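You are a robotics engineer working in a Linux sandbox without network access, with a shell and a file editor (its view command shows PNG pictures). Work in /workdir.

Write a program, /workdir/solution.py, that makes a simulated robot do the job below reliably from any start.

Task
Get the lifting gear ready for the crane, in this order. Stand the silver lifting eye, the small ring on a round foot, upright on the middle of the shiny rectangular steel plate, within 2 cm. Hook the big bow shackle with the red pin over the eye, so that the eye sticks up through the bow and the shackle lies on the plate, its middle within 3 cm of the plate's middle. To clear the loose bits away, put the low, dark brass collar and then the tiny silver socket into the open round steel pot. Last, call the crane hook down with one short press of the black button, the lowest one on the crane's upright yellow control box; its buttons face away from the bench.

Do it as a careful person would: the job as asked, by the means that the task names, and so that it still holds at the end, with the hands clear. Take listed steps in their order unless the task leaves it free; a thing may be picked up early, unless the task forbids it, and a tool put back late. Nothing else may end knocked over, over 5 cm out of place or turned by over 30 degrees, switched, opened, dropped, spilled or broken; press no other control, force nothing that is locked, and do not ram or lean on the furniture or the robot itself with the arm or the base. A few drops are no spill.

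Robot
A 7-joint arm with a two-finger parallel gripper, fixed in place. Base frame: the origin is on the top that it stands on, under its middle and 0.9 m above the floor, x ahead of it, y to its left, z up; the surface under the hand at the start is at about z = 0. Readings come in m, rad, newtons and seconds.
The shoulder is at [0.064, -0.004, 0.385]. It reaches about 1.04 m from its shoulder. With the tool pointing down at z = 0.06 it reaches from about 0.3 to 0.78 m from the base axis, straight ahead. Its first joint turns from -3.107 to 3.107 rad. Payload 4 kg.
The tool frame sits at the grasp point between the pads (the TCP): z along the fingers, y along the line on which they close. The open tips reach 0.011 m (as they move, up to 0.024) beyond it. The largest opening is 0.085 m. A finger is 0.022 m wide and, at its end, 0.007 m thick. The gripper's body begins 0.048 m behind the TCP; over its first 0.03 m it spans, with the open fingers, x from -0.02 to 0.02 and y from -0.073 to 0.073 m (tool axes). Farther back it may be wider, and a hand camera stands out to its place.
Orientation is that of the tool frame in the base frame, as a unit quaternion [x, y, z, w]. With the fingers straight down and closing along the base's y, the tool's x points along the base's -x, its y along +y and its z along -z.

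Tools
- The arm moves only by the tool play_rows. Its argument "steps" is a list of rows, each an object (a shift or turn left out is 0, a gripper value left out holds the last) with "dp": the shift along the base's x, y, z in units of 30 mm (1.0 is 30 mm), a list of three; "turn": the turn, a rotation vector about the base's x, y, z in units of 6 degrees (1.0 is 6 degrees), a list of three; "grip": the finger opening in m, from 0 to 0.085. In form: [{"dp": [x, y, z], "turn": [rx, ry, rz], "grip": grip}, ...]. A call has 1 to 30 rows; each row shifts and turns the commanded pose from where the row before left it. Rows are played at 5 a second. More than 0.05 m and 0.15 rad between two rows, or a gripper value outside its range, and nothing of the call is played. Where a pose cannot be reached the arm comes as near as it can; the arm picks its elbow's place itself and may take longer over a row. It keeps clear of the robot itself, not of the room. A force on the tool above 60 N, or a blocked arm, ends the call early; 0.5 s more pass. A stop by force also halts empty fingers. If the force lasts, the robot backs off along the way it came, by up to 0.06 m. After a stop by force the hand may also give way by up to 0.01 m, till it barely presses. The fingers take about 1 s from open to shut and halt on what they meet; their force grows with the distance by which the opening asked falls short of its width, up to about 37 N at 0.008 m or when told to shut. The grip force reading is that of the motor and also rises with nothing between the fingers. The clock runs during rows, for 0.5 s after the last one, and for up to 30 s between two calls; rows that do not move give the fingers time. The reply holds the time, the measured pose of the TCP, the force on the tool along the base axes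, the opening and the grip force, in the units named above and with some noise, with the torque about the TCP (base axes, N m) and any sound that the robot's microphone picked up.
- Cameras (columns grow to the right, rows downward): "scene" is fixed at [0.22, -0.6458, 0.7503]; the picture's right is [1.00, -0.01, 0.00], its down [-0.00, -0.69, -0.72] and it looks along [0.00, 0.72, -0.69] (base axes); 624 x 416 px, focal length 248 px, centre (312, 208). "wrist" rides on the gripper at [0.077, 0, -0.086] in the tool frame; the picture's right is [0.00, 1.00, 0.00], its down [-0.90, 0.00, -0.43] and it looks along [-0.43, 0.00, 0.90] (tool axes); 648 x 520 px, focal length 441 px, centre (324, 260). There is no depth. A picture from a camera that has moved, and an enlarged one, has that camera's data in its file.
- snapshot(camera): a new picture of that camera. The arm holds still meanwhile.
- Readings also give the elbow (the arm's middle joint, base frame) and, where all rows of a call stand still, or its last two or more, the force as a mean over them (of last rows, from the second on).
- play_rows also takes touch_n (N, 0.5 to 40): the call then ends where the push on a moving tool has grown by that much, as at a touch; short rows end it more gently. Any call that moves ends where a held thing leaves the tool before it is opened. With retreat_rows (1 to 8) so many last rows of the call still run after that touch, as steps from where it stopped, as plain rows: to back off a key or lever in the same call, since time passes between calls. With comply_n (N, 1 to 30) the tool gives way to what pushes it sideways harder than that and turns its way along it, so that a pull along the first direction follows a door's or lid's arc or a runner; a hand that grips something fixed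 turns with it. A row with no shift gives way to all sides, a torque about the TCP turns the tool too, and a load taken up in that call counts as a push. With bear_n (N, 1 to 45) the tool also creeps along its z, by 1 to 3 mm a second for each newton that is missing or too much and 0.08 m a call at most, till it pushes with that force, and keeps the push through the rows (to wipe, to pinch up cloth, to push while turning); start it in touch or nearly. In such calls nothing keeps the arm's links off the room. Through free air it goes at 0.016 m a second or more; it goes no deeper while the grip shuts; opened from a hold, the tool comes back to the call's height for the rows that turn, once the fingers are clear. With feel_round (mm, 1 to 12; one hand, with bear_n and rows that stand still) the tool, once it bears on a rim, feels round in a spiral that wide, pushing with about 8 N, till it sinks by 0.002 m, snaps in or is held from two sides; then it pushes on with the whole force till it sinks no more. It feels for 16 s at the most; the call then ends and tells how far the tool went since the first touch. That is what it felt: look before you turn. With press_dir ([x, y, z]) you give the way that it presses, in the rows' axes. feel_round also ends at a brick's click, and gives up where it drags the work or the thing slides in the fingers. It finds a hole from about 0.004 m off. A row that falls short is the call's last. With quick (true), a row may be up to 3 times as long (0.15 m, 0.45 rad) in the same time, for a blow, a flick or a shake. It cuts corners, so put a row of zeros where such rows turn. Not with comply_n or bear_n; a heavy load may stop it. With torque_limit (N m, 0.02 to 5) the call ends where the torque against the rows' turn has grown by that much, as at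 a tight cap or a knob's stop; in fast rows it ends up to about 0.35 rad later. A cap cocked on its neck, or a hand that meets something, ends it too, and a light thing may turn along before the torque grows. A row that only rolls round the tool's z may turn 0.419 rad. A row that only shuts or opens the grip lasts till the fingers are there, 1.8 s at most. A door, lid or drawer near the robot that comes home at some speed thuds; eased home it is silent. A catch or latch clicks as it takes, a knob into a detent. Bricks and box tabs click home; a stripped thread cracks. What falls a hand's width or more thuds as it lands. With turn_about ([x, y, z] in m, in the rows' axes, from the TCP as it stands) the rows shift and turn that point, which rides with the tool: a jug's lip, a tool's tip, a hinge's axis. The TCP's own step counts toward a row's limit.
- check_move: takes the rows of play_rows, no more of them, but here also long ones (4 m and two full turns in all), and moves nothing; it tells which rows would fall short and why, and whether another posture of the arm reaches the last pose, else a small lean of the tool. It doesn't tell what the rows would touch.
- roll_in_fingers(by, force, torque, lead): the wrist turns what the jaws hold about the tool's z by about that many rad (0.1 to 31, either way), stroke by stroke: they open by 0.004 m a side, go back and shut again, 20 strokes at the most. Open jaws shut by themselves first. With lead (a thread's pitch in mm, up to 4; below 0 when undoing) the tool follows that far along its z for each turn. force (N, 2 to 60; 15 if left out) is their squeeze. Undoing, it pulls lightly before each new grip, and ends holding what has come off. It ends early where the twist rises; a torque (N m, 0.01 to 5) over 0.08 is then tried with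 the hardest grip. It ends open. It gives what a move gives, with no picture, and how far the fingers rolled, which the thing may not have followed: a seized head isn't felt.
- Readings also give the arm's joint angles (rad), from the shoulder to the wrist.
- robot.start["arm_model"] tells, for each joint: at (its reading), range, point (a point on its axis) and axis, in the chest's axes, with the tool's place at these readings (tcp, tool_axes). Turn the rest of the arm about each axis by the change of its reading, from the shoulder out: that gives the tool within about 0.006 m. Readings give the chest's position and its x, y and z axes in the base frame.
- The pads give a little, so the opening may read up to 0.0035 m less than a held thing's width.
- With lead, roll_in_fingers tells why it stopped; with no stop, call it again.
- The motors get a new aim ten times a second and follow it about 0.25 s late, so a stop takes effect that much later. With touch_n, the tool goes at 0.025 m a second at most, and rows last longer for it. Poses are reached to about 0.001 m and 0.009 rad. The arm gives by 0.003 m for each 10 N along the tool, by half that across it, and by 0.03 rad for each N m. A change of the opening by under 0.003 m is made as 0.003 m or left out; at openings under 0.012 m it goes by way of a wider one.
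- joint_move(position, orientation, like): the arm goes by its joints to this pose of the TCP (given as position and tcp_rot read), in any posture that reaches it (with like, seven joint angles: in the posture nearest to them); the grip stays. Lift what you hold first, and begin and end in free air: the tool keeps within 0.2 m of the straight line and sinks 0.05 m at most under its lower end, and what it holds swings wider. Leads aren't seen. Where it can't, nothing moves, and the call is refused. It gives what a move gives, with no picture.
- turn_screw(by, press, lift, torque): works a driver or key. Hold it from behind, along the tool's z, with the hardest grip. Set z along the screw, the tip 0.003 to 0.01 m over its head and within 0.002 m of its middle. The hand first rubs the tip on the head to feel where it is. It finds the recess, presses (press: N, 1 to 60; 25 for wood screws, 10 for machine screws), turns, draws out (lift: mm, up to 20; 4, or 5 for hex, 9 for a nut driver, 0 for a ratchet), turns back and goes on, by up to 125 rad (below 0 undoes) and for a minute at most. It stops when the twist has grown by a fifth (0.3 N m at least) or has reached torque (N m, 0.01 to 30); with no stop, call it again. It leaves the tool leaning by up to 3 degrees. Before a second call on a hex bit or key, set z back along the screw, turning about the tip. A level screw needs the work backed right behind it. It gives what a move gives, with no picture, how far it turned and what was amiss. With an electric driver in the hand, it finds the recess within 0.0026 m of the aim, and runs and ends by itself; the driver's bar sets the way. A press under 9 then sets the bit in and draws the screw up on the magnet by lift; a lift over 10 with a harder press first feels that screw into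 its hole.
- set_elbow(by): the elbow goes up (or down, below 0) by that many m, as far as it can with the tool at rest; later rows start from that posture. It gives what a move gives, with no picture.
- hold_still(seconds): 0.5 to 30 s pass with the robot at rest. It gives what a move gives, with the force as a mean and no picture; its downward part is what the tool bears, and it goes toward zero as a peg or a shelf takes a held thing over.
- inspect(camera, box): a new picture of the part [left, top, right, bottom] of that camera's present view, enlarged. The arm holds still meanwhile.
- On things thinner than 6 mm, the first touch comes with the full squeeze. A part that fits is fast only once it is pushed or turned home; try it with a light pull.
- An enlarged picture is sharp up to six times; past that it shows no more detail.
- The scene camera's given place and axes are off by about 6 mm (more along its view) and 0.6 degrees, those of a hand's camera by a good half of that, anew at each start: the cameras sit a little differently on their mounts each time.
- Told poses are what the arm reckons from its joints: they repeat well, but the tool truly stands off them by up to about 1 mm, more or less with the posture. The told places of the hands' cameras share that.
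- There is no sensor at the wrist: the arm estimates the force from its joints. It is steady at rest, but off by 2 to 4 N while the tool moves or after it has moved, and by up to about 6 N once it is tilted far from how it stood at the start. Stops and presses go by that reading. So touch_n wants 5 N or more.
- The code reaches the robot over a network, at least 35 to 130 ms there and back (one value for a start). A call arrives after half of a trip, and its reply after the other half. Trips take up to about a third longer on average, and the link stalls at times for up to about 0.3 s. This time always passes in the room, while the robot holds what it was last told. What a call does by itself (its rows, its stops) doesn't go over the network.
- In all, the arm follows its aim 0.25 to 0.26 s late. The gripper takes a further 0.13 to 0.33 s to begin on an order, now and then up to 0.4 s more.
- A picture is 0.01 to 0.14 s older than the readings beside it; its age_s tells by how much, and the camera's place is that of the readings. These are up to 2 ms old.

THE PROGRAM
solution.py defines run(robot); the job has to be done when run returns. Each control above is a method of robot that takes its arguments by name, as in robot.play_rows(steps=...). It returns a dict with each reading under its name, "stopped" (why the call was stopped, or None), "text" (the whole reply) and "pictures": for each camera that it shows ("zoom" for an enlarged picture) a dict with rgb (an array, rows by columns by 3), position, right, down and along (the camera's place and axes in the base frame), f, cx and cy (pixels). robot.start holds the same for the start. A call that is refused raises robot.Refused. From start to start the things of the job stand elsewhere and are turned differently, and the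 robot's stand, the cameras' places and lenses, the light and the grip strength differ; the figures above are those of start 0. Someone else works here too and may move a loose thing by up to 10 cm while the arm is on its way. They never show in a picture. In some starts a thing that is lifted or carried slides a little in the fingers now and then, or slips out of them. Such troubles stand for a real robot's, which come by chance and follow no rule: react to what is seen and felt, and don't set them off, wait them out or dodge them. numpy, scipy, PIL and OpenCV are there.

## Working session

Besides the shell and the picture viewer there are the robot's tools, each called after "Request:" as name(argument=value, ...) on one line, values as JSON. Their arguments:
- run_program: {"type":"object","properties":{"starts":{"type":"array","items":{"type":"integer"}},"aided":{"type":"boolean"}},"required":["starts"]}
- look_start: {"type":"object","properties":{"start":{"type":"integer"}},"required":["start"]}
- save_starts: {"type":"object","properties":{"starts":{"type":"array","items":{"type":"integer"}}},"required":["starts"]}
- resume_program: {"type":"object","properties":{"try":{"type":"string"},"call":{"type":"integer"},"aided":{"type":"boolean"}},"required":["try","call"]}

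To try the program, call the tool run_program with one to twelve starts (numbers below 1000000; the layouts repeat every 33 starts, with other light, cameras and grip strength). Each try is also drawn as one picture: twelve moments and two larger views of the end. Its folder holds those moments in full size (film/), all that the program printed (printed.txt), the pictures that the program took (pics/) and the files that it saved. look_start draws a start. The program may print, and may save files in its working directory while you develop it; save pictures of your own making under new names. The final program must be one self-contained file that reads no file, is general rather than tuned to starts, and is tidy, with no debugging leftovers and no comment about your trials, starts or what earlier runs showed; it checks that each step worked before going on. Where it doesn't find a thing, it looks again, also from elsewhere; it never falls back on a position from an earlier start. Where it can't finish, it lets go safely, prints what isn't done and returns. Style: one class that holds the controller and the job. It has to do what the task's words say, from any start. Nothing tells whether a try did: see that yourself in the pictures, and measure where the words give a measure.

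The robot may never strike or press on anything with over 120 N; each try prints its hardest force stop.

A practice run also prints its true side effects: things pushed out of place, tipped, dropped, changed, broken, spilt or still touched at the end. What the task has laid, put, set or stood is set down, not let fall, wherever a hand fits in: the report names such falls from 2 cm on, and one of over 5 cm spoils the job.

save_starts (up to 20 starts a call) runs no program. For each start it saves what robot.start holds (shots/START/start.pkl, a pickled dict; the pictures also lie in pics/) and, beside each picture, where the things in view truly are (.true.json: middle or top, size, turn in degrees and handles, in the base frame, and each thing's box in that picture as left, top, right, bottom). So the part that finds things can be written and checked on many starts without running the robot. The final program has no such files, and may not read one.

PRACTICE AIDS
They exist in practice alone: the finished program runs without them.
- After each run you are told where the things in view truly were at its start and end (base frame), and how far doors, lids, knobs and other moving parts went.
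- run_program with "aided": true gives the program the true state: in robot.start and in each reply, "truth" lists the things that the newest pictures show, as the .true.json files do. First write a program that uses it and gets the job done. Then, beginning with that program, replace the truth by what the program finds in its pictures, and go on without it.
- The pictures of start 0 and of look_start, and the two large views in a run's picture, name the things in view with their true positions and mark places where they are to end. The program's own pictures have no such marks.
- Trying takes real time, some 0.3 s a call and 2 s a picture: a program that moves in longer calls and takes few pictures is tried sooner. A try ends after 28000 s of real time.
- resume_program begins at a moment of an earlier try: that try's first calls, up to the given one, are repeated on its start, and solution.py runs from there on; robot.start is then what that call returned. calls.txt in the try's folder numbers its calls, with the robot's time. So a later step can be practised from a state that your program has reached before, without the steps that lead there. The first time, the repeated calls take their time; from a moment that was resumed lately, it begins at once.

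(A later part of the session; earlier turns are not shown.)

```bash
cd /workdir && sed -n 520,1080p solution.py
```

```text
    return inside.any() and all(low <= masks[stuff][inside].mean() <= high for stuff, (low, high) in body.looks.items())


def shrunk(mask, border):
    return cv2.distanceTransform(np.uint8(mask), cv2.DIST_L2, 3) > border


def edge_field(picture, blur):
    """The edges at a blur (in pixels): cosine and sine of twice their angle, and what is in view."""
    octave = max(0, round(2 * np.log2(blur)))
    if octave not in picture.fields:
        size = np.maximum(picture.size / 2 ** (max(octave - 1, 0) / 2), 8).astype(int)
        sigma = 2 ** (min(octave, 1) / 2)
        smooth = cv2.GaussianBlur(cv2.resize(picture.logs, size, interpolation=cv2.INTER_AREA), None, sigma)
        right, down = (cv2.Scharr(smooth, cv2.CV_32F, *way) * (sigma / 32) for way in ((1, 0), (0, 1)))
        xx, xy, yy = (right * right).sum(-1), (right * down).sum(-1), (down * down).sum(-1)
        clear = cv2.erode(cv2.resize(picture.clear, size, interpolation=cv2.INTER_NEAREST), np.ones((5, 5)))
        field = np.dstack([xx - yy, 2 * xy]) / (xx + yy + EDGE_CONTRAST ** 2)[..., None]
        field = np.dstack([cv2.GaussianBlur(field, None, 0.6 * sigma), np.ones_like(xx)]) * clear[..., None]
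        picture.fields[octave] = field, size / picture.size
    return picture.fields[octave]


def hidden(mesh, camera, points):
    """Which of the points a mesh hides from a camera."""
    corners, rays = mesh - camera, points - camera
    planes = np.cross(corners, np.roll(corners, 1, 1))
    planes = np.float32(planes / ((planes[:, 0] * corners[:, 1]).sum(-1)[:, None, None] + 1e-20))
    shares = planes.reshape(-1, 3) @ np.float32(rays * (1 - 0.002 / length(rays)[:, None])).T
    first, second, third = shares[::3], shares[1::3], shares[2::3]
    return ((first > 0) & (second > 0) & (third > 0) & (first + second + third > 1)).any(0)


def outline(picture, body, frame, screens=()):
    """Points on the edges that a body shows to the camera, with the edges' normals and weights."""
    camera = carried(np.linalg.inv(frame), picture.place)
    facing = np.einsum('efi,ei->ef', body.faces, body.points - camera) > 0
    rim = facing[:, 0] != facing[:, 1]
    chosen = np.flatnonzero(rim | body.sharp)
    chosen = chosen[~hidden(body.mesh, camera, body.points[chosen])]
    points = body.points[chosen]
    steps = np.diff(pixels_of(picture, carried(frame, np.stack([points, points + body.spans[chosen]]))), axis=0)[0]
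    weights = length(steps) * np.where(rim[chosen], 1, 0.6)
    weights /= weights.sum() + 1e-9
    for mesh in screens:
        weights[hidden(mesh, picture.place, carried(frame, points))] = 0
    return points, bearing(steps) + np.pi / 2, weights


def response(picture, pixels, normals, blur):
    """How clearly the picture shows an edge with that normal at each pixel, and whether that is in view."""
    field, scale = edge_field(picture, blur)
    found = sample(field, (pixels + 0.5) * scale - 0.5)
    return found[..., 0] * np.cos(2 * normals) + found[..., 1] * np.sin(2 * normals), found[..., 2]


def agreement(picture, edges, frames, blur):
    """How well the picture bears out these edges at each pose: about 1 if fully, 0 by chance."""
    points, normals, weights = edges
    shown, in_view = response(picture, pixels_of(picture, carried(frames, points)), normals, blur)
    return shown @ weights / np.maximum(in_view @ weights * 0.85 + 0.15, 0.6)


def leak(picture, bare, body, frame, edge=0.3):
    """The share of a body's rim at which the picture shows neither so clear an edge nor bare ground beside it."""
    points, normals, weights = outline(picture, body, frame)
    pixels, reach = pixels_of(picture, carried(frame, points)), body.step * zoom_at(picture, place_of(frame))
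    shown, in_view = response(picture, pixels, normals, 0.2 * reach)
    beside = pixels + np.multiply.outer([-1, 1], level(normals)[:, :2]) * (reach + 1)
    outside = (sample(np.uint8(~silhouette(picture, body, frame)) & picture.clear, beside) > 0) & (in_view > 0.5)
    leaking = (outside & (sample(bare, beside) < 0.5)).any(0) & (shown < edge)
    return weights @ leaking / (weights @ outside.any(0) + 1e-9)


def own_agreement(picture, body, frame, others):
    """The agreement of a body's edges if those behind or along the other (body, frame) pairs count for nothing."""
    points, normals, weights = outline(picture, body, frame)
    points, zoom = carried(frame, points), zoom_at(picture, place_of(frame))
    pixels = pixels_of(picture, points)
    shown, in_view = response(picture, pixels, normals, 0.1 * body.step * zoom)
    for other, there in others:
        theirs, across, _ = outline(picture, other, there)
        apart = (pixels[:, None] - pixels_of(picture, carried(there, theirs))) / zoom
        near = max(0.003, 0.4 * other.step)
        shared = ((abs((apart * level(across)[:, :2]).sum(-1)) < near) & (length(apart) < near + other.step / 2)
                  & (np.cos(2 * (normals[:, None] - across)) > 0.8))
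        shown[shared.any(1) | hidden(carried(there, other.mesh), picture.place, points)] = 0
    return shown @ weights / max(in_view @ weights, 0.6)


def fit(pictures, body, frame, play, coarse, fine, axes=np.eye(3), screens=(), grounded=False):
    """Moves a body, by about play along and about the axes, onto its edges; returns its pose and score.

    Many poses are tried on edges blurred by coarse; the best few are drawn onto ever finer ones.
    A grounded body keeps its lowest point at the same height.
    """
    play, middle = np.array(play, float), carried(frame, body.middle)
    zooms = [zoom_at(picture, middle) for picture in pictures]

    def moved(changes):
        changes = changes * play
        frames = pose(middle + changes[..., :3] @ axes.T, rotation(changes[..., 3:] @ axes.T)) @ pose(-middle) @ frame
        return shifted(frames, (bottom(body, frame) - bottom(body, frames))[..., None] * UP) if grounded else frames

    def views_at(change):
        return [(picture, outline(picture, body, moved(change), screens), zoom)
                for picture, zoom in zip(pictures, zooms)]

    def score(views, changes, blur):
        return np.mean([agreement(picture, edges, moved(changes), blur * zoom) for picture, edges, zoom in views], 0)

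    def draw(views, change, blur):
        frames, rows, misses = moved(change + np.vstack([np.zeros(6), 0.01 * np.eye(6)])), [], []
        for picture, (points, normals, weights), zoom in views:
            pixels, across = pixels_of(picture, carried(frames, points)), level(normals)[:, :2]
            reach, offsets = max(blur * zoom, 1), np.linspace(-3, 3, 13)
            shown = response(picture, pixels[0] + reach * offsets[:, None, None] * across, normals, reach)[0]
            pull = np.maximum(shown.T, 0) ** 2 * np.exp(-offsets ** 2 / 8)
            trust = np.sqrt(400 * weights * pull.max(1))
            rows.append(trust[:, None] * ((pixels[1:] - pixels[0]) * across).sum(-1).T * 100 / reach)
            misses.append(trust * 1.5 * (pull @ offsets) / (pull.sum(1) + 1e-6))
        rows, misses = np.vstack(rows + [np.eye(6)]), np.hstack(misses + [-change])
        return np.clip(change + np.linalg.solve(rows.T @ rows, rows.T @ misses), -1.5, 1.5)

    spread = play * np.repeat([1, body.size.max() / 3], 3) / coarse
    pool = RANDOM.uniform(-1, 1, (int(min(np.prod(np.maximum(1.5 * spread, 1)), 4000)) + 20, 6))
    pool[0] = 0
    scores, results = score(views_at(pool[0]), pool, coarse), []
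    while len(results) < 4 and scores.max() > -1:
        change = pool[scores.argmax()] * (play > 0)
        scores[length((pool - change) * spread) < 3] = -1
        for blur in np.geomspace(coarse, fine, 3):
            views = views_at(change)
            for _ in range(3):
                change = draw(views, change, blur)
        results.append((moved(change), score(views, change, fine)))
    return max(results, key=lambda result: result[1])


def scan(picture, bare, body, lying, places):
    """The likeliest few poses of a resting body among many places, by its edges and the bare ground around it."""
    yaws = np.arange(0, lying.period + 1e-6, 2.5 * body.step / body.size.max())
    turns, scores = upright(np.zeros(3), yaws) @ lying.frame, np.zeros((len(places), len(yaws)))
    tiles = np.floor(places / (0.04 + 0.4 * body.step / body.size[2])) @ [1000, 1, 0]
    for members in (np.flatnonzero(tiles == tile) for tile in np.unique(tiles)):
        middle = places[members].mean(0)
        reach = body.step * zoom_at(picture, middle)
        for column, turn in enumerate(turns):
            frames = shifted(turn, places[members])
            points, normals, weights = outline(picture, body, shifted(turn, middle))
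            ways = np.int32(normals % np.pi * 2)
            weights = weights / np.sqrt(np.bincount(ways, weights)[ways] + 1e-9)
            few = np.searchsorted(np.cumsum(weights), np.linspace(0, weights.sum(), 60, endpoint=False))
            edges = points[few], normals[few], np.full(60, 1 / 60)
            corners, outward = pixels_of(picture, carried(frames, body.hull)), level(np.arange(16) * np.pi / 8)[:, :2]
            rim = corners[:, (corners[0] @ outward.T).argmax(0)]
            in_view = sample(picture.clear, rim).mean(-1) > 0.65
            around = sample(bare + 1 - picture.clear, rim + 1.5 * reach * outward).mean(-1)
            scores[members, column] = in_view * (agreement(picture, edges, frames, reach / 2) + 0.6 * (around - 1))
    frames = []
    while len(frames) < 4 and scores.max(initial=0) > 0.15:
        row, column = np.unravel_index(scores.argmax(), scores.shape)
        frames.append(shifted(turns[column], places[row]))
        scores[length(places - places[row]) < 0.6 * body.size[1]] = 0
    return frames


def box_in(picture):
    """The control box's frame, from its yellow and from the bench's edge behind it, or None."""
    masks, places = stuffs(picture, wood_colour(picture)), GROUND[::2, ::2].reshape(-1, 1, 3)
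    aside = level(bearing(places - picture.place) + np.pi / 2)

    def yellow(offsets):
        across, height = np.array(offsets).T[..., None]
        return sample(masks['yellow'], pixels_of(picture, places + across * aside + height * UP)).mean(-1)

    heights = np.linspace(0.095, 0.375, 12)
    scores = (yellow([(across, height) for across in (-0.025, 0, 0.025) for height in heights])
              - yellow([(across, height) for across in (-0.06, 0.06) for height in heights[::2]])
              - yellow([(0, 0.03), (0, 0.05), (0, 0.42), (0, 0.44)]))
    if scores.max() < 0.3:
        return None
    middle = places[scores.argmax(), 0]
    beyond = 1 - np.maximum(masks['wood'], cv2.dilate(masks['yellow'], np.ones((25, 25))))
    strip = np.array([(along, across, 0) for along in np.linspace(-1.1, 1.1, 80) for across in (0.008, 0.02, 0.04)])

    def cost(parameters):
        edge = upright(middle + level(parameters[:, 0] + np.pi / 2) * parameters[:, 1:], parameters[:, 0])
        inside, outside = (pixels_of(picture, carried(edge, strip * [1, side, 1])) for side in (1, -1))
        return -(sample(masks['wood'], inside) * sample(beyond, outside)).mean(-1)

    yaw = search(cost, [bearing(middle) - 0.3, -0.08], [bearing(middle) + 1.5, 0.14], count=600)[0]
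    return upright(middle, yaw) @ pose([0, -0.04, 0])


class LiftingGearJob:
    """The controller and the job. A setback raises RuntimeError; the job then goes on from what it sees."""

    def __init__(self, robot):
        self.robot = robot
        self.reply = self.hand = None
        self.held = None
        self.things = {}
        self.last_seen = {}
        self.upset = set()
        self.fixtures = []
        self.hemmed_in = False
        self.pot_home = None
        self.box = None
        self.box_doubt = 0.0
        self.crane = dict(CRANE)
        self.hook_called = False
        self.camera_error = np.eye(4)
        self.wood = None
        self.unswept = np.ones((len(CLUTTER_PROBES),) + GROUND.shape[:2], bool)
        self.clutter = None
        told = {key: np.array(value) for key, value in robot.start['arm_model'].items()}
        self.arm = SimpleNamespace(angles=told['at'], limits=told['range'].T, points=told['point'], axes=told['axis'],
                                   hand=pose(told['tcp'], told['tool_axes'].T), chest=robot.start['chest position'])
        self.take_in(robot.start)

    # ------------------------------------------------------------ moving

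    def take_in(self, reply):
        self.reply = reply
        self.hand = pose(reply['position'], Rotation.from_quat(reply['tcp_rot']).as_matrix())

    @property
    def opening(self):
        return self.reply['opening']

    @property
    def load(self):
        """Balls around what is held, in the tool frame; the heavy shackle needs room to droop in as well."""
        if not self.held:
            return np.zeros((0, 4))
        frames = [self.held.frame] + [self.settled() @ SHACKLE_DROOP] * (self.held.name == 'shackle')
        points = carried(np.array(frames), THINGS[self.held.name].hull).reshape(-1, 3)
        return np.column_stack([points, np.full(len(points), 0.002)])

    def set_fingers(self, opening):
        self.take_in(self.robot.play_rows(steps=[{'grip': float(min(opening, OPEN))}]))

    def holding(self):
        return self.held and self.opening > self.held.width / 2 - 0.001

    def check_hold(self):
        if self.held and (not self.holding() or 'left the tool' in (self.reply['stopped'] or '')):
            raise RuntimeError(f'the {self.held.name} slipped out of the fingers')

    def play(self, hands, **options):
        """Plays the rows that lead from the first pose through the others, till one is stopped."""
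        shifts = np.diff(place_of(hands), axis=0) / ROW_SHIFT
        axes = Rotation.from_matrix(hands[:, :3, :3])
        turns = (axes[1:] * axes[:-1].inv()).as_rotvec() / ROW_TURN
        rows = [{'dp': shift.tolist(), 'turn': turn.tolist()} for shift, turn in zip(shifts, turns)]
        for first in range(0, len(rows), ROWS_PER_CALL):
            self.take_in(self.robot.play_rows(steps=rows[first:first + ROWS_PER_CALL], **options))
            self.check_hold()
            if self.reply['stopped'] or 'out of reach' in self.reply['text']:
                break

    def follow(self, hands, **options):
        """Goes through some poses; returns whether a touch ended that early. From a hindrance it backs off."""
        hands = np.concatenate([[self.hand], hands])
        self.play(hands, **options)
        stopped = self.reply['stopped']
        if not stopped and (length(place_of(self.hand) - place_of(hands[-1])) > 0.01
                            or angle_between(self.hand, hands[-1]) > 0.05):
            stopped = 'the hand fell short'
            if 'out of reach' not in self.reply['text']:
                self.play(straight(hands[-1], self.hand))
        if stopped and 'touch_n' not in options:
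            reached = length(place_of(hands) - place_of(self.hand)).argmin()
            self.play(straight(self.hand, *hands[max(reached - 4, 0):max(reached, 1)][::-1]))
< truncated lines 276-317 >
... lowest = (points[..., :len(bare_hand), 2] - bare_hand[:, 3]).min(-1)
        excess = (abs(span - np.clip(span, *WRIST_SPAN)) + 0.1 * overrun
                  + np.maximum(0.001 - lowest, 0) + np.maximum(0.002 - rooms, 0).sum(0))
        crowding = (np.maximum(1 - rooms / margin, 0) ** 2).sum(0) + np.maximum(1 - low_room / margin, 0) ** 2
        stretch = (np.maximum(span - WRIST_SPAN[1] + 0.03, 0) / 0.025) ** 2
        contortion = np.minimum(np.maximum(abs(angles) - EASY_ANGLES, 0) ** 2 * 5, 1.5).sum(-1)
        return excess, crowding + stretch + contortion + 300 * np.maximum(0.002 - low_room, 0)

    def present(self):
        """The hand's pose in polar form, its twist counted as the wrist is wound, and the joint angles."""
        polar, angles = to_polar(self.hand), np.array(self.reply['joint angles'])
        wound = angles[2] * np.cos(angles[3]) + angles[4] * np.cos(angles[5]) + angles[6]
        polar[3] = wound + wrapped(polar[3] - wound)
        return polar, angles

    def choose(self, hands_for, low, high, wish, opening, skip=(), margin=0.02):
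        """The parameters of the best among a family of moves, or None; hands_for lists each move's poses."""
        start, start_angles = self.present()

        def rate(parameters):
            hands = hands_for(parameters)
            first = to_polar(hands[:, 0])
            way = np.concatenate([between(start, first, 10), hands], 1)
            angles, places = postures(self.arm, np.tile(start_angles, (len(hands), 1)), way)
            excess, crowding = self.strain(hands, angles[:, 10:], places[:, 10:], opening, skip, margin)
            effort = 0.25 * length((first - start) * POLAR_WEIGHTS)
            return 2000 * excess.max(-1) + crowding.max(-1) + effort + wish(parameters, hands), excess.max()

        for count in (250, 900):
            best = search(lambda parameters: rate(parameters)[0], low, high, count)
            if rate(best[None])[1] < 0.001:
                return SimpleNamespace(parameters=best, hands=hands_for(best[None])[0])
        return None

    def route(self, goal):
        """Corners, in polar form, of a clear way to a pose; None if none is found."""
        (start, angles), end = self.present(), to_polar(goal)
        angles = angles[None]
        stuck = self.strain(self.hand[None], angles, arm_at(self.arm, angles)[0], self.opening)[0][0]

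        def legs(starts, ends, angles, pardon):
            hands = between(starts, ends, 24)
            angles, places = postures(self.arm, angles, hands)
            excess, crowding = self.strain(hands, angles, places, self.opening, margin=0.04)
            burden = 1 + 6 * crowding.mean(-1)
            if self.held:
                height = carried(hands, self.load[:, :3])[..., 2].min(-1)
                over_floor = ~self.on_bench(place_of(hands))
                burden += (6 * height + 300 * np.maximum(CARRY_HEIGHT - height, 0) + 10 * over_floor).mean(-1)
            cost = (length((ends - starts) * POLAR_WEIGHTS) + 0.02) * burden
            clear = (excess.max(-1) < pardon + 0.0015) & (excess[:, -1] < 0.0015)
            return np.where(clear, cost, np.inf), angles[:, -1]

        ways, costs, direct = start[None, None], np.zeros(1), length((end - start) * POLAR_WEIGHTS)
        best, least = [start, end], legs(start[None], end[None], angles, stuck)[0][0]
        for corners in range(12):
            if least < (2 * direct + 0.4 * corners if corners else 1.3 * direct + 0.05):
                break
            parents = RANDOM.integers(len(ways), size=160)
            last = ways[parents, -1]
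            scatter = RANDOM.normal(size=last.shape) * RANDOM.uniform(0.2, 1, (len(last), 1)) ** 2
            fresh = last + RANDOM.uniform(0, 1, (len(last), 1)) * (end - last) + scatter * POLAR_SCATTER
            if corners or not np.isfinite(least):
                fresh[::2, 1:] = RANDOM.uniform(*TUCKED, (len(last) // 2, 5))
                fresh[::2, 0] += RANDOM.normal(size=len(last) // 2) * 0.3
            cost, reached = legs(last, fresh, angles[parents], stuck if ways.shape[1] == 1 else 0)
            keep = np.isfinite(cost)
            if keep.any():
                ways = np.concatenate([ways[parents], fresh[:, None]], 1)[keep]
                costs, angles = (costs[parents] + cost)[keep], reached[keep]
                totals = costs + legs(ways[:, -1], end[None], angles, 0)[0]
                if totals.min() < least:
                    best, least = [*ways[totals.argmin()], end], totals.min()
        return best if np.isfinite(least) else None

    def travel(self, goal):
        """Goes to a pose through free air; tells whether there was a way."""
        corners = self.route(goal)
        if corners is None:
            return False
        hands = np.concatenate([[self.hand]] + [between(*leg, 200) for leg in zip(corners, corners[1:])])
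        axes = Rotation.from_matrix(hands[:, :3, :3])
        shift, turn = (0.02, 0.09) if self.held else (0.035, 0.125)
        covered = np.cumsum(np.maximum(length(np.diff(place_of(hands), axis=0)) / shift,
                                       (axes[1:] * axes[:-1].inv()).magnitude() / turn))
        paces = np.concatenate([[0.4], np.ones(int(covered[-1]) + 1), [0.4]]).cumsum()
        self.follow(hands[1:][np.searchsorted(covered, paces / paces[-1] * covered[-1] - 1e-9)])
        return True

    def begin(self, move, purpose):
        """Goes to the first pose of a chosen move."""
        if move is None or not self.travel(move.hands[0]):
            raise RuntimeError(f'there is no clear way to {purpose}')

    # ------------------------------------------------------------ looking

    def take_picture(self, camera='wrist', part=None):
        """A new picture, or an enlarged part of one, with the robot's own fingers marked as hiding it."""
        reply = self.robot.inspect(camera=camera, box=part) if part else self.robot.snapshot(camera=camera)
        correction = self.hand @ self.camera_error @ np.linalg.inv(self.hand) if camera == 'wrist' else np.eye(4)
        picture = picture_from(reply['pictures']['zoom' if part else camera], correction)
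        picture.camera = camera
        if self.wood is not None:
            for finger in np.swapaxes(hand_balls(self.opening)[:32].reshape(2, 2, 8, 4), 0, 1):
                for link in (finger[:, :3], finger[:, 2:5], finger[:, 4:]):
                    cover(picture, self.hand, link.reshape(-1, 4) + [0, 0, 0, 0.001 if self.held else 0.003])
        return picture

    def enlarged(self, picture, body, frame):
        pixels = pixels_of(picture, carried(frame, body.hull))
        share = max(1.3 * (np.ptp(pixels, axis=0) / picture.size).max() + 0.06, 1 / 6)
        if share > 0.6:
            return picture
        half = share * picture.size / 2
        middle = np.clip((pixels.min(0) + pixels.max(0)) / 2, half, picture.size - half)
        return self.take_picture(picture.camera, [int(edge) for edge in (*(middle - half), *(middle + half))])

    def view(self, spot, distance, sight=-UP):
        """Brings the hand's camera to look at a spot, as nearly along sight as is safe; tells if it did."""
        ray = CAMERA_AXES @ unit(np.array([0, -0.1, 1]))

        def hands_for(parameters):
            axes = hand_axes(*parameters.T[:3])
            return pose(spot - (axes @ (CAMERA_PLACE + parameters[:, 3:] * ray)[..., None])[..., 0], axes)[:, None]

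        def wish(parameters, hands):
            return (4 * (1 - hands[:, 0, :3, :3] @ ray @ sight) + abs(parameters[:, 3] / distance - 1)
                    + 0.2 * (parameters[:, 1:3] ** 2).sum(-1))

        move = self.choose(hands_for, [-4, -1.1, -1.1, 0.8 * distance], [4, 1.1, 1.1, 1.5 * distance],
                           wish, self.opening, margin=0.05)
        return move is not None and self.travel(move.hands[0])

    def on_bench(self, places):
        return carried(np.linalg.inv(self.box), places)[..., 1] > BENCH_EDGE

    def floor_at(self, places, name):
        """The height of what the named thing would lie on at each place."""
        heights = np.zeros(places.shape[:-1])
        if name != 'plate' and 'plate' in self.things:
            local = abs(carried(np.linalg.inv(self.things['plate']), places))
            heights = heights + PLATE_TOP * (local < THINGS['plate'].size / 2)[..., :2].all(-1)
        if name != 'pot' and 'pot' in self.things:
            heights = heights + POT_FLOOR * (length((places - place_of(self.things['pot']))[..., :2]) < 0.04)
        return heights

    def bare_in(self, picture, wood, names):
        """Where a picture shows the bench's wood or one of the named things."""
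        bare = stuffs(picture, wood)['wood']
        for name in names:
            body, frame = THINGS[name], self.things[name]
            if share_in_view(picture, body, frame) > 0:
                bare[silhouette(picture, body, frame, 0.007) & (picture.clear > 0)] = 1
        if self.held:
            bare[silhouette(picture, THINGS[self.held.name], self.hand @ self.held.frame, 0.005)] = 0
        return bare

    def sweep(self, picture, bare, slack=0.0):
        """Notes as free the space through which a picture shows bare ground; wide clutter counts as tall."""
        for layer, height in zip(self.unswept, CLUTTER_PROBES):
            layer &= ~shrunk(sample(bare, pixels_of(picture, GROUND + height * UP)) > 0.5, slack / CELL)
        open_bench = self.on_bench(GROUND - 0.02 * self.box[:3, 1]) & (block(np.eye(4), *STAND[0])(GROUND) > 0.07)
        layers = list(np.logical_and.accumulate(self.unswept) & open_bench)
        layers = [np.uint8(layer) for layer in layers + [shrunk(layers[-1], 0.045 / CELL)]]
        self.clutter = np.dstack([np.clip(cv2.distanceTransform(1 - layer, cv2.DIST_L2, 3) - cv2.distanceTransform(
            layer, cv2.DIST_L2, 3), -4, 100) * CELL for layer in layers])

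    def screens(self, name):
        """The meshes of things that may hide part of the named one."""
        frames = {**self.things, **({self.held.name: self.hand @ self.held.frame} if self.held else {})}
        return [carried(frame, THINGS[other].mesh) for other, frame in frames.items() if other not in (name, 'plate')]

    def confirm(self, picture, name, guess):
        """Fits a thing closely near a guessed pose, and notes it if it is there; one that was handled may lean."""
        body, known = THINGS[name], self.things.get(name)
        if share_in_view(picture, body, guess) < 0.15:
            return False
        close, screens = self.enlarged(picture, body, guess), self.screens(name)
        flat = laid(body, guess, self.floor_at(carried(guess, body.middle), name))
        turn, spin = 0.35 * (rest_of(body, guess).period > 0), 0.2 * (body.rests[0].period > 0)

        def bettered(best, starts, play, axes=np.eye(3)):
            rival = max((fit([close], body, start, play, 0.3 * body.step, 0.1 * body.step, axes, screens, True)
                         for start in starts), key=lambda result: result[1])
            return rival if rival[1] > best[1] + 0.06 else best

        best = flat, 0
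        if guess is known:
            best = bettered(best, [flat], (0.002, 0.002, 0, 0, 0, turn / 8))
        best = bettered(best, [flat], (0.008, 0.008, 0, 0, 0, turn))
        if name in self.upset and best[1] < (0.72 if spin else body.mark):
            floors = np.unique(self.floor_at(carried(guess, body.hull), name))
            leans = about(carried(guess, body.middle), LEANS[:7 if spin else 5] @ guess[:3, :3].T) @ guess
            starts = [shifted(lean, (floor - bottom(body, lean)) * UP) for lean in leans for floor in floors]
            best = bettered(best, starts, (0.01, 0.01, 0.01, 0.15, 0.15, spin), guess[:3, :3])
        frame, score = best
        if score < body.mark - BENEFIT_OF_DOUBT or not looks_right(close, self.wood, body, frame):
            return False
        if toppled(frame) and self.own_score(close, name, frame) < body.mark / 2:
            return False
        if (known is None or gap(known, frame) > 0.012) and not self.stands_out(close, name, frame, score):
            return False
        self.things[name] = frame
        return True

    def own_score(self, picture, name, frame):
        others = [(THINGS[other], there) for other, there in self.things.items() if other != name]
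        return own_agreement(picture, THINGS[name], frame, others)

    def stands_out(self, picture, name, frame, score):
        """Whether a find at a new place is a thing of its own, not a part of another or of the clutter."""
        body = THINGS[name]
        bare, middle = self.bare_in(picture, self.wood, set(self.things) - {name}), carried(frame, body.middle)
        if any(length(middle - fixture) < 0.02 for fixture in self.fixtures):
            return False
        in_clutter = self.rooms(middle[None] * [1, 1, 0], 0)[1] < 0.005
        if toppled(frame) and (share_in_view(picture, body, frame) < 0.9
                               or in_clutter and leak(picture, bare, body, frame, np.inf) > 2 * LEAK_LIMIT):
            return False
        score -= max(leak(picture, bare, body, frame) - LEAK_LIMIT, 0)
        return min(score, self.own_score(picture, name, frame) + BENEFIT_OF_DOUBT) >= body.mark

    def candidates(self, picture, name):
        """Poses at which a picture may show a thing, the likeliest first; one that was handled may lie on its side."""
        body, masks = THINGS[name], stuffs(picture, self.wood)
        axis = np.arange(-1, 1, body.step)
        places = np.stack(np.meshgrid(axis, axis, [0.0]), -1).reshape(-1, 3)
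        places = places[self.on_bench(places) & (length(places) < 1)]
        places[:, 2] = self.floor_at(places, name)
        window = int(0.7 * body.size.max() * picture.focus / picture.place[2]) + 1
        unlike_wood = cv2.blur(masks['dark'] + masks['steel'], (window, window))
        places = places[sample(unlike_wood, pixels_of(picture, places + 0.7 * body.size[2] * UP)) > 0.04]
        bare, guesses = self.bare_in(picture, self.wood, set(self.things) - {name}), []
        for lying in body.rests if name in self.upset else body.rests[:1]:
            play = (body.step, body.step, 0, 0, 0, 4 * body.step / body.size.max() * (lying.period > 0))
            guesses += [fit([picture], body, guess, play, 0.4 * body.step, 0.001, screens=self.screens(name))
                        for guess in scan(picture, bare, body, lying, places)]
        return [frame for frame, score in sorted(guesses, key=lambda guess: -guess[1])
                if score > 0.35 and looks_right(picture, self.wood, body, frame)
                and leak(picture, bare, body, frame) < 2 * LEAK_LIMIT]

    def see(self, *names, picture=None):
        """Looks for things from where the hand is, first where they were; returns those that it found."""
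        picture = picture or self.take_picture()
        found = [name for name in names
```

```bash
cd /workdir && sed -n 1080,1370p solution.py
```

```text
        found = [name for name in names
                 if (name in self.things and self.confirm(picture, name, self.things[name]))
                 or any(self.confirm(picture, name, guess) for guess in self.candidates(picture, name)[:5])]
        self.sweep(picture, self.bare_in(picture, self.wood, self.things))
        return found

    def seek(self, names, around):
        """Looks over the bench from several heights, outward from a place and from the things found so far."""
        cells = GROUND[::5, ::5].reshape(-1, 3)
        cells = cells[self.on_bench(cells) & (length(cells) > 0.2) & (length(cells) < 0.97)]
        for distance, views in ((0.3, 2 * (set(names) <= self.upset)), (0.45, 12), (0.33, 18)):
            unseen = cells
            for _ in range(views):
                missing = [name for name in names if name not in self.things]
                if not missing or not len(unseen):
                    break
                found = [place_of(self.things[name]) for name in names if name not in missing]
                nearest = length(unseen - unseen[length(unseen - np.mean([around] + found, 0)).argmin()])
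                shown = nearest < 0.1 * distance
                if self.view(unseen[nearest < 0.45 * distance].mean(0), distance):
                    picture = self.take_picture()
                    self.see(*missing, picture=picture)
                    border = max(0.4 * THINGS[name].size.max() for name in missing) * picture.focus / distance
                    inner = np.uint8(shrunk(np.pad(picture.clear[1:-1, 1:-1], 1), max(border, 45)))
                    shown |= sample(inner, pixels_of(picture, unseen + 0.03 * UP)) > 0
                unseen = unseen[~shown]
        self.upset |= set(names) - set(self.things)
        for name in names:
            if name not in self.things:
                raise RuntimeError(f'the {name} is not to be seen')

    def forget(self, name):
        self.last_seen[name] = place_of(self.things.pop(name))

    def look_at(self, name, *others):
        """Finds a thing's pose from close above, seeking it where it has gone; others near it are checked too."""
        for _ in range(4):
            if name not in self.things:
                self.seek([name], self.last_seen.get(name, place_of(self.hand)))
            before, others = self.things[name], [other for other in others if other in self.things]
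            self.view(carried(before, THINGS[name].middle), 0.2 + 0.7 * max(THINGS[name].size.max(), 0.1))
            found = self.see(name, *others)
            if name not in found:
                self.forget(name)
            elif gap(before, self.things[name]) < 0.03:
                return found
        raise RuntimeError(f'the {name} could not be made out')

    def sight_box(self, picture, doubt):
        """Corrects the control box's frame from a picture; tells whether the box was made out."""
        play = doubt, doubt, 0, 0, 0, 0.04 * (picture.camera == 'wrist')
        frame, score = fit([self.enlarged(picture, BOX, self.box)], BOX, self.box, play, 0.002 + doubt / 12, 0.0012)
        if score > 0.4:
            self.box = frame
        return score > 0.4

    def get_bearings(self):
        """Draws the hand in, calibrates its camera on the pads, and finds the crane's box and the bench."""
        self.set_fingers(OPEN)
        picture = self.take_picture()
        pads, score = fit([picture], PADS, self.hand, (0.014, 0.014, 0.014, 0.004, 0.004, 0.01), 0.001, 0.0003,
                          picture.axes)
        if score > 0.5:
            self.camera_error = np.linalg.inv(pads) @ self.hand
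        scenes = [self.take_picture('scene')]
        for azimuth in (to_polar(self.hand)[0], 0, 0.8, -0.8):
            now = to_polar(self.hand)
            self.slide(*between(now, np.array([azimuth, 0.3, 0.29, *now[3:]]), 8), touch_n=15)
            scenes.append(self.take_picture('scene'))
            self.box = box_in(scenes[-1])
            if self.box is not None and self.sight_box(scenes[-1], 0.05):
                break
        else:
            raise RuntimeError('the control box is not to be seen')
        for scene in scenes:
            self.sweep(scene, self.bare_in(scene, wood_colour(scene), ()), 0.025)
        self.box_doubt = 0.05
        ahead = SHOULDER * [1, 1, 0] + 0.4 * self.box[:3, 0]
        self.view(ahead, 0.45)
        self.wood = wood_colour(self.take_picture())
        for turn in (0, 0.4, -0.4):
            middle = carried(self.box, BOX.middle + 0.05 * UP)
            if (self.view(middle, 0.4, unit(level(bearing(middle) + turn) - 0.6 * UP))
                    and self.sight_box(self.take_picture(), 0.06)):
                self.box_doubt = 0.0
                break
        self.seek(list(THINGS), ahead)

    # ------------------------------------------------------------ taking and setting down

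    def grips_for(self, name):
        return rest_of(THINGS[name], self.things[name]).grips

    def plan_grasp(self, name, grips):
        """The pose to look from, the poses on the way in and the grasp itself, by one of the grips."""
        frame, first = self.things[name], grips[0]
        base = frame @ np.linalg.inv(rest_of(THINGS[name], frame).frame)
        aim = -frame[:3, 2] if name in ('eye', 'shackle') and grips is not END_GRIPS else -UP
        tips, floor = hand_balls(first.width)[:32:8], self.floor_at(place_of(base), name)
        spots, sides, depths, widths = (np.array([getattr(each, trait) for each in grips])
                                        for trait in ('spot', 'side', 'depth', 'width'))

        def hands_for(parameters):
            which = parameters[:, 3].astype(int)
            axes = hand_axes(sides[which] + parameters[:, 0], parameters[:, 1], parameters[:, 2])
            grasp = base @ pose(spots[which] - axes[..., 2] * (tip_depth(widths) - depths)[which, None], axes)
            lowest = (carried(grasp, tips[:, :3])[..., 2] - tips[:, 3]).min(-1, keepdims=True)
            grasp = shifted(grasp, np.maximum(floor + 0.002 - lowest, 0) * UP)
            way_in = [shifted(grasp, (0.7 * UP - 0.3 * grasp[:, :3, 2]) * rise + first.waist * base[:3, 0])
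                      for rise in (0.095, 0.05, 0.02, 0)]
            return np.stack(way_in + [grasp], 1)

        def wish(parameters, hands):
            slant = np.arccos(np.clip(hands[:, -1, :3, 2] @ aim, -1, 1))
            askew = parameters[:, 2] ** 2 + (first.twist < 1) * parameters[:, 0] ** 2
            return 2 * (slant / first.lean) ** 2 + 100 * askew + 40 * widths[parameters[:, 3].astype(int)]

        play = np.array([first.twist, first.lean, 0.05])
        skip = [name] + [other for other in ('eye', 'shackle')
                         if other in self.things and gap(self.things[other], frame) < 0.03]
        return self.choose(hands_for, [*-play, 0], [*play, len(grips) - 1e-6], wish, first.opening, skip)

    def needs_room(self, name):
        """Whether a thing has to be moved before its proper grip can take it."""
        hemmed_in, self.hemmed_in = self.hemmed_in, False
        return hemmed_in or self.plan_grasp(name, self.grips_for(name)) is None

    def close_in(self, name, grips):
        """Brings the open fingers just over a thing; returns the grip and its poses, or None if the thing moved."""
        planned_for = self.things[name]
        move = self.plan_grasp(name, grips)
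        self.begin(move, f'take the {name}')
        chosen, hands = grips[int(move.parameters[3])], move.hands
        for stage in (0, 1):
            if not self.see(name):
                self.look_at(name)
                return None
            if gap(planned_for, self.things[name]) > 0.006 or angle_between(planned_for, self.things[name]) > 0.15:
                return None
            hands = self.things[name] @ np.linalg.inv(planned_for) @ move.hands
            if stage == 0:
                self.set_fingers(chosen.opening)
                self.slide(hands[1])
        return chosen, hands

    def grasp(self, name, grips=None):
        """Closes the fingers on a thing, after a last look at it; returns the poses of the way back."""
        for _ in range(5):
            self.set_fingers(OPEN)
            ready = self.close_in(name, grips or self.grips_for(name))
            if ready:
                break
        else:
            self.forget(name)
            raise RuntimeError(f'the {name} does not keep still')
        frame, (chosen, (over, near, _, down, closed)) = self.things[name], ready
        self.upset.add(name)
        self.slide(near, down, closed, touch_n=10)
        arrived = length(place_of(self.hand) - place_of(closed)) < 0.004
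        self.hemmed_in = not arrived and grips is None
        if arrived:
            self.set_fingers(0)
        if not arrived or abs(self.opening - chosen.width) > chosen.slack:
            self.set_fingers(chosen.opening)
            self.slide(near, over)
            raise RuntimeError(f'the fingers missed the {name}')
        self.held = SimpleNamespace(name=name, frame=np.linalg.inv(self.hand) @ frame, width=self.opening,
                                    lying=rest_of(THINGS[name], frame).frame)
        self.forget(name)
        return near, over

    def pick(self, name, grips=None):
        """Takes a thing and lifts it, gently at first: what does not come along is no loose thing."""
        near, over = self.grasp(name, grips)
        if self.slide(near, step=0.005, touch_n=25):
            self.fixtures.append(carried(self.hand @ self.held.frame, THINGS[name].middle))
            self.let_go(0.02, near, over)
            self.forget(name)
            raise RuntimeError(f'what was taken for the {name} is fixed')
        self.slide(over, step=0.012)
        self.inspect_load()

    def inspect_load(self):
        """Checks the hold; the heavy shackle may droop between the pads, so its pose is found anew."""
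        self.check_hold()
        if self.held.name != 'shackle':
            return
        body, frame = THINGS['shackle'], self.hand @ self.held.frame
        close = self.enlarged(self.take_picture(), body, frame)

        def fitted(start, play):
            return fit([close], body, start, play, 0.35 * body.step, 0.1 * body.step, self.hand[:3, :3])

        _, before = fitted(frame, (0.001, 0.0005, 0.001, 0, 0, 0))
        frame, score = max((fitted(self.hand @ start, (0.008, 0.0005, 0.012, 0, 0.3, 0))
                            for start in (self.held.frame, self.settled(), self.settled() @ SHACKLE_DROOP)),
                           key=lambda result: result[1])
        if score > max(0.45, before + 0.08):
            self.held.frame = np.linalg.inv(self.hand) @ frame

    def settled(self):
        """The load's pose in the hand once it rests: the heavy shackle then swings level between the pads."""
        if self.held.name != 'shackle':
            return self.held.frame
        return about(SHACKLE_PIVOT, [0, np.arcsin(self.held.frame[2, 0]), 0]) @ self.held.frame

    def bring(self, target, plan):
        """Carries the load over its target, till a look from there bears the plan out; returns its poses."""
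        for _ in range(5):
            planned_for, hanging, held = self.things[target], self.held.frame, self.settled()
            move = plan()
            self.begin(move, f'bring the {self.held.name} to the {target}')
            self.inspect_load()
            if not self.see(target):
                self.look_at(target)
                self.begin(move, f'bring the {self.held.name} to the {target}')
            if gap(planned_for, self.things[target]) < 0.008 and angle_between(hanging, self.held.frame) < 0.1:
                return self.corrected(move.hands, target, planned_for, held)
        raise RuntimeError(f'the {target} does not keep still')

    def corrected(self, hands, target, planned_for, held):
        """Planned poses, shifted by what the target and the load in the fingers have moved since."""
        slid = hands[-1, :3, :3] @ (place_of(self.settled()) - place_of(held))
        return shifted(hands, (place_of(self.things[target]) - place_of(planned_for)) * [1, 1, 0] - slid)

    def plan_setting(self, goals, play, rise, wish, skip=(), spot=np.zeros(3), ahead=0.0):
        """Poses over one of the goals for the load, which may be turned about a spot.

        The first two lie ahead of the goal, along its x; the last is 1 cm over it.
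        """
        in_hand = np.linalg.inv(self.settled())

        def hands_for(parameters):
            turn = about(spot, parameters[:, 2:3] * UP) @ about(spot, parameters[:, :3] * [1, 1, 0])
            there = goals[parameters[:, 3].astype(int)] @ turn
            return np.stack([shifted(there @ pose([along, 0, 0]) @ in_hand, height * UP)
                             for along, height in ((ahead, rise), (ahead, rise / 2), (0, rise / 2), (0, 0.01))], 1)

        return self.choose(hands_for, [*-np.array(play), 0], [*play, len(goals) - 1e-6],
                           lambda parameters, hands: wish(parameters), min(self.opening + 0.025, OPEN), skip)

    def lower(self, *hands):
        """Lowers the load through planned poses and on till it rests; returns how much too high it did."""
        force, last = 15 if self.held.name == 'shackle' else 7, hands[-1]
        if not self.slide(*hands, step=0.008, touch_n=force):
            self.slide(shifted(last, -0.018 * UP), step=0.002, touch_n=force)
        return self.hand[2, 3] - last[2, 3] + 0.01

    def let_go(self, spare, *way_out):
        """Opens the fingers by spare and leaves; the load is noted as lying where it was let go."""
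        name, frame = self.held.name, self.hand @ self.settled()
        self.held = None
        self.things[name] = laid(THINGS[name], frame, self.floor_at(place_of(frame), name))
        self.set_fingers(self.opening + spare)
        self.slide(*way_out)

    def put_aside(self):
        """Sets the load down on a free part of the bench, lying as it was found."""
        places = GROUND[::4, ::4].reshape(-1, 3)
        places = places[self.on_bench(places - 0.08 * self.box[:3, 1]) & (length(places) < 0.75)]
        distances = length(places - place_of(self.hand))
        places, distances = places[np.argsort(distances)[:600]], np.sort(distances)[:600]
        goals = upright(places, RANDOM.uniform(-np.pi, np.pi, len(places))) @ self.held.lying

        def wish(parameters):
            which = parameters[:, 3].astype(int)
            return 3 * distances[which] + 30 * np.maximum(0.09 - self.least_room(places[which, None] + 0.01 * UP), 0)

        move = self.plan_setting(goals, (0.01, 0.01, 0.01), 0.08, wish)
        self.begin(move, f'set the {self.held.name} down')
        self.lower(move.hands[-1])
        self.let_go(0.025, move.hands[0])

    def drag(self, name, grips, change, riders=()):
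        """Slides a thing, and those that ride in it, over the bench: as nearly by the change as there is room for."""
        frame, way_back = self.things[name], np.array(self.grasp(name, grips))
        start = self.hand

        def hands_for(changes):
            return np.stack([shifted(slid(frame, share * changes) @ start, 0.006 * UP)
                             for share in (0.25, 0.5, 0.75, 1)], 1)

        move = self.choose(hands_for, -DRAG_PLAY, DRAG_PLAY,
                           lambda changes, _: length((changes - change) * [100, 100, 10]), self.opening, riders)
        if move is not None:
            self.slide(*shifted(move.hands, -0.005 * UP), step=0.008, touch_n=25)
        motion = self.hand @ np.linalg.inv(start)
        self.things.update({rider: motion @ self.things[rider] for rider in riders})
        self.let_go(0.02, *(motion @ way_back))
        self.set_fingers(OPEN)
```

```bash
cd /workdir && sed -n 1370,1662p solution.py
```

```text
    def recover(self):
        """Empties the hand after a setback, and raises it."""
        self.take_in(self.robot.hold_still(seconds=1))
        if self.holding():
            self.slide(shifted(self.hand, max(0.13 - self.hand[2, 3], 0) * UP), step=0.012)
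            self.put_aside()
        elif self.held:
            self.last_seen[self.held.name], self.held = place_of(self.hand @ self.held.frame), None
            self.slide(shifted(self.hand, max(0.13 - self.hand[2, 3], 0) * UP))

    # ------------------------------------------------------------ the steps of the job

    def eye_stands(self):
        eye, plate = self.things.get('eye'), self.things.get('plate')
        if eye is None or plate is None:
            return False
        ringed = 'shackle' in self.things and gap(self.things['shackle'], eye) < 0.03
        return eye[2, 2] > 0.97 and gap(eye, plate) < (0.017 if ringed else 0.012)

    def stand_eye(self):
        self.look_at('plate')
        if 'shackle' in self.things and gap(self.things['shackle'], self.things['plate']) < 0.09:
            self.pick('shackle')
            self.put_aside()
        self.look_at('eye')
        if toppled(self.things['eye']) and self.needs_room('eye'):
            self.pick('eye', END_GRIPS)
            return self.put_aside()
        self.pick('eye')

        def wish(parameters):
            return 40 * (parameters[:, :2] ** 2).sum(-1) + 3 * parameters[:, 2] ** 2 + 5 * (abs(parameters[:, 2]) > 0.3)

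        hands = self.bring('plate', lambda: self.plan_setting(
            self.things['plate'] @ upright([0, 0, PLATE_TOP], [0, np.pi]), (0.45, 0.45, 1.6), 0.12, wish))
        self.lower(hands[-1])
        self.let_go(0.03, hands[0])
        self.set_fingers(OPEN)
        self.look_at('eye', 'plate')

    def shackle_hooked(self):
        if not self.eye_stands() or 'shackle' not in self.things:
            return False
        shackle = self.things['shackle']
        eye = carried(np.linalg.inv(shackle), place_of(self.things['eye']))
        return length(eye - EYE_IN_BOW) < 0.015 and shackle[2, 2] > 0.99 and gap(shackle, self.things['plate']) < 0.028

    def draw_out_shackle(self):
        """Slides the shackle along the bench to where there is room for the arm and the open hand around it."""
        frame, body = self.things['shackle'], THINGS['shackle']
        proper = frame @ pose(body.rests[0].grips[0].spot + 0.008 * UP, hand_axes(0, 0, 0))

        def grasps_for(changes):
            return np.stack([shifted(slid(frame, changes) @ proper, rise * UP) for rise in (0.095, 0)], 1)

        def wish(changes, _):
            room = self.least_room(carried(slid(frame, changes) @ frame, body.hull), ['shackle'])
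            return 300 * np.maximum(0.015 - room, 0) + 10 * length(changes[:, :2]) + changes[:, 2] ** 2

        aim = self.choose(grasps_for, -DRAG_PLAY, DRAG_PLAY, wish, OPEN, ['shackle'], margin=0.035)
        if aim is None:
            raise RuntimeError('there is no room to take the shackle')
        self.drag('shackle', DRAG_GRIPS, aim.parameters)

    def hook_shackle(self):
        if abs(wrapped(yaw_of(self.things['eye']) - yaw_of(self.things['plate']), np.pi)) > 0.45:
            return self.stand_eye()
        self.look_at('shackle')
        if self.needs_room('shackle'):
            return self.draw_out_shackle()
        self.pick('shackle')

        def ahead():
            """How far ahead of its goal the shackle comes down, so that a drooping bow clears the ring."""
            return min(0.005 + 0.035 * abs(np.arcsin(self.held.frame[2, 0])), 0.027)

        def plan():
            eye = self.things['eye']
            if not self.eye_stands():
                raise RuntimeError('the eye no longer stands on the plate')
            goals = upright(place_of(eye), yaw_of(eye) + np.array([0, np.pi])) @ pose(-EYE_IN_BOW)
            return self.plan_setting(goals, (0.03, 0.1, 0.25), 0.13,
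                                     lambda parameters: parameters[:, :3] ** 2 @ [200, 60, 10],
                                     ['plate', 'eye'], EYE_IN_BOW, ahead())

        def clear_of_ring(height):
            return shifted(hands[-1], ahead() * (hands[-1] @ self.settled())[:3, 0] + height * UP)

        hands = self.bring('eye', plan)
        for _ in range(3):
            self.slide(clear_of_ring(0.06), step=0.01)
            planned_for, held = self.things['eye'], self.settled()
            self.inspect_load()
            if self.confirm(self.take_picture(), 'eye', planned_for):
                hands = self.corrected(hands, 'eye', planned_for, held)
            self.slide(clear_of_ring(0.06))
            if self.lower(clear_of_ring(0.012), hands[-1]) < 0.006:
                break
        else:
            raise RuntimeError('the shackle does not go down over the eye')
        self.let_go(OPEN, hands[-2], hands[0])
        self.check_plate()

    def check_plate(self):
        if 'eye' not in self.look_at('shackle', 'eye', 'plate'):
            self.look_at('eye', 'plate')

    def in_pot(self, name):
        if name not in self.things or 'pot' not in self.things:
            return False
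        return gap(self.things[name] @ pose(THINGS[name].middle), self.things['pot']) < 0.042

    def contents(self):
        return [name for name in ('collar', 'socket') if self.in_pot(name)]

    def move_pot_from(self, name):
        """Slides the pot out of the hand's way to a bit that lies close by it."""
        pot, bit = self.things['pot'], place_of(self.things[name])
        hands_way = bit - np.linspace(0, 0.25, 6)[:, None] * unit(bit * [1, 1, 0])

        def cost(shifts):
            places = place_of(pot) + shifts
            rooms = [self.least_room(carried(shifted(pot, share * shifts), THINGS['pot'].hull),
                                     ['pot'] + self.contents()) - 0.02 * share for share in (0.3, 0.6, 1)]
            apart = length(places[:, None] - hands_way).min(-1)
            farther = np.maximum(length(places) - max(length(place_of(pot)), 0.75), 0)
            return (300 * np.maximum(-np.min(rooms, 0), 0) + 100 * np.maximum(0.14 - apart, 0) + 100 * farther
                    + 100 * ~self.on_bench(places - 0.06 * self.box[:3, 1]) + 10 * length(shifts))

        if self.pot_home is None:
            self.pot_home = pot
        self.drag('pot', RIM_GRIPS, search(cost, -DRAG_PLAY * [1, 1, 0], DRAG_PLAY * [1, 1, 0]), self.contents())

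    def pot_at_home(self):
        return self.pot_home is None or ('pot' in self.things and gap(self.things['pot'], self.pot_home) < 0.02)

    def put_pot_back(self):
        self.look_at('pot')
        self.drag('pot', RIM_GRIPS, place_of(self.pot_home) - place_of(self.things['pot']), self.contents())
        self.look_at('pot', *self.contents())

    def plan_release(self):
        """Poses on the way into the pot, ending where the load is as low as the hand can bring it."""
        middle, opening, load = place_of(self.things['pot']), self.opening + 0.006, self.load
        balls = np.vstack([hand_balls(opening), load])
        centre = carried(self.held.frame, THINGS[self.held.name].middle)
        inside = self.contents()
        neighbour = place_of(self.things[inside[0]]) - middle if inside else np.zeros(3)

        def hands_for(parameters):
            axes = hand_axes(*parameters.T[:3])
            there = pose(middle + parameters[:, 3:] - axes @ centre, axes)
            return np.stack([shifted(there, UP * up - axes[..., 2] * out) for out, up in (
                (0.07, 0.06), (0.07, 0), (0.055, 0), (0.04, 0), (0.025, 0), (0.012, 0), (0, 0))], 1)

        def room(hands):
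            points = carried(hands, balls[:, :3]) - middle
            wall = np.interp(points[..., 2], *POT_WALL) - length(points[..., :2])
            return (joined(wall, points[..., 2] - POT_WALL[0][-1]) - balls[:, 3]).min((-2, -1))

        def wish(parameters, hands):
            fall = carried(hands[:, -1], load[:, :3])[..., 2].min(-1) - POT_FLOOR
            apart = length(parameters[:, 3:5] - neighbour[:2])
            return (3000 * np.maximum(0.003 - room(hands), 0) + 300 * abs(fall) + (parameters[:, 1:3] ** 2).sum(-1)
                    + 120 * np.maximum((0.031 if inside else 0.014) - apart, 0))

        move = self.choose(hands_for, [-4, -0.8, -0.8, -0.025, -0.025, 0.015], [4, 0.8, 0.8, 0.025, 0.025, 0.06],
                           wish, opening, ['pot'] + inside)
        return move if move and room(move.hands) > 0 else None

    def trace(self, name):
        """Finds a lost bit; one that slipped over the pot's mouth and is nowhere else has fallen into the pot."""
        place, pot = self.last_seen.get(name, SHOULDER), self.things['pot']
        try:
            self.see(name)
            self.seek([name], place)
        except RuntimeError:
            if gap(pose(place), pot) > POT_WALL[1][-1]:
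                raise
            self.things[name] = shifted(pot, POT_FLOOR * UP)

    def put_in_pot(self, name):
        self.look_at('pot')
        if name not in self.things:
            return self.trace(name)
        self.look_at(name)
        if self.in_pot(name):
            return
        if not self.needs_room(name):
            self.pick(name)
        elif gap(self.things[name], self.things['pot']) < 0.13 and self.plan_grasp('pot', RIM_GRIPS):
            return self.move_pot_from(name)
        else:
            self.pick(name, LOOSE_GRIPS[name])
        hands = self.bring('pot', self.plan_release)
        self.slide(hands[1], step=0.012)
        self.slide(hands[-1], step=0.005, touch_n=6)
        if carried(self.hand @ self.held.frame, THINGS[name].middle)[2] > 0.065:
            raise RuntimeError(f'the {name} does not go into the pot')
        self.let_go(0.006, hands[1], hands[0])
        self.set_fingers(OPEN)
        self.look_at('pot', name)

    def plan_press(self):
        """Poses from which the corner of the shut fingers comes straight onto the black button."""
        inward, spot = self.box[:3, 1], carried(self.box, BUTTON)

        def hands_for(parameters):
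            axes = hand_axes(*parameters.T)
            corner = np.clip(3 * inward @ axes, -1, 1) * [0.009, 0.005, 0] + [0, 0, 0.0225]
            touching = pose(spot - (axes @ corner[..., None])[..., 0], axes)
            return np.stack([shifted(touching, -inward * out - axes[..., 2] * back)
                             for out, back in ((0.05, 0.06), (0.01, 0), (-0.003, 0))], 1)

        def wish(_, hands):
            return -3 * hands[:, 0, :3, 2] @ inward + 0.3 * hands[:, 0, :3, 0] @ inward

        side = bearing(-inward)
        return self.choose(hands_for, [side - 2, -1.3, -1.3], [side + 2, 1.3, 1.3], wish, 0, ['button', 'box'])

    def call_hook(self):
        self.look_at('plate')
        self.check_plate()
        if not self.shackle_hooked():
            return
        for outward in (0.5, 0.9, 0.2):
            sight = self.box[:3, :3] @ unit(np.array([1, outward, -0.4]))
            if self.view(carried(self.box, BUTTON + 0.03 * UP), 0.25, sight):
                picture = self.take_picture()
                if self.sight_box(picture, 0.01):
                    keys = pixels_of(picture, carried(self.box, [BUTTON, WHITE_BUTTON]))
                    black, white = sample(picture.colours, keys)[:, 2]
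                    if black < white - 0.5:
                        break
        else:
            raise RuntimeError('the black button is not to be seen')
        self.set_fingers(0)
        self.crane['hook'] = LOWERED_HOOK
        move, inward = self.plan_press(), self.box[:3, 1]
        self.begin(move, 'press the black button')
        self.slide(move.hands[1], step=0.012)
        depths = np.array([0, 0.005, 0.01, 0.015, 0.02, 0.005, -0.005])
        self.play(shifted(self.hand, depths[:, None] * inward), touch_n=15, retreat_rows=2)
        self.hook_called = 'click' in str(self.reply.get('heard'))
        self.slide(move.hands[0])

    def steps(self):
        """The steps in their order: what each is called, whether it is done, and how it is done."""
        return [('stand the eye on the plate', self.eye_stands(), self.stand_eye),
                ('hook the shackle over the eye', self.shackle_hooked(), self.hook_shackle),
                ('put the collar into the pot', self.in_pot('collar'), lambda: self.put_in_pot('collar')),
                ('put the socket into the pot', self.in_pot('socket'), lambda: self.put_in_pot('socket')),
                ('leave the pot in its place', self.pot_at_home(), self.put_pot_back),
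                ('call the hook down', self.hook_called, self.call_hook)]

    def give_up(self, reason):
        """Empties the hand, right below it if there is no other way, and tells what is left to do."""
        with suppress(RuntimeError, self.robot.Refused):
            self.recover()
        with suppress(RuntimeError, self.robot.Refused):
            if self.held:
                over = self.hand
                self.lower(shifted(over, (0.01 - place_of(over @ self.settled())[2]) * UP))
                self.let_go(0.025, over)
        for title, done, _ in self.steps():
            if not done:
                print(f'Not done: {title} ({reason})')

    def run(self):
        """Does the first step that is not done, over and over, till all are or one setback keeps coming back."""
        setback, reasons = False, ['the steps before it did not hold']
        for _ in range(ROUNDS):
            try:
                if setback:
                    self.recover()
                if self.wood is None:
                    self.get_bearings()
                left = [do for _, done, do in self.steps() if not done]
                if not left:
                    return
                left[0]()
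                setback = False
            except (RuntimeError, self.robot.Refused) as error:
                setback = True
                reasons.append(str(error))
                if reasons.count(reasons[-1]) > PATIENCE:
                    break
        self.give_up(reasons[-1])


def run(robot):
    LiftingGearJob(robot).run()
```

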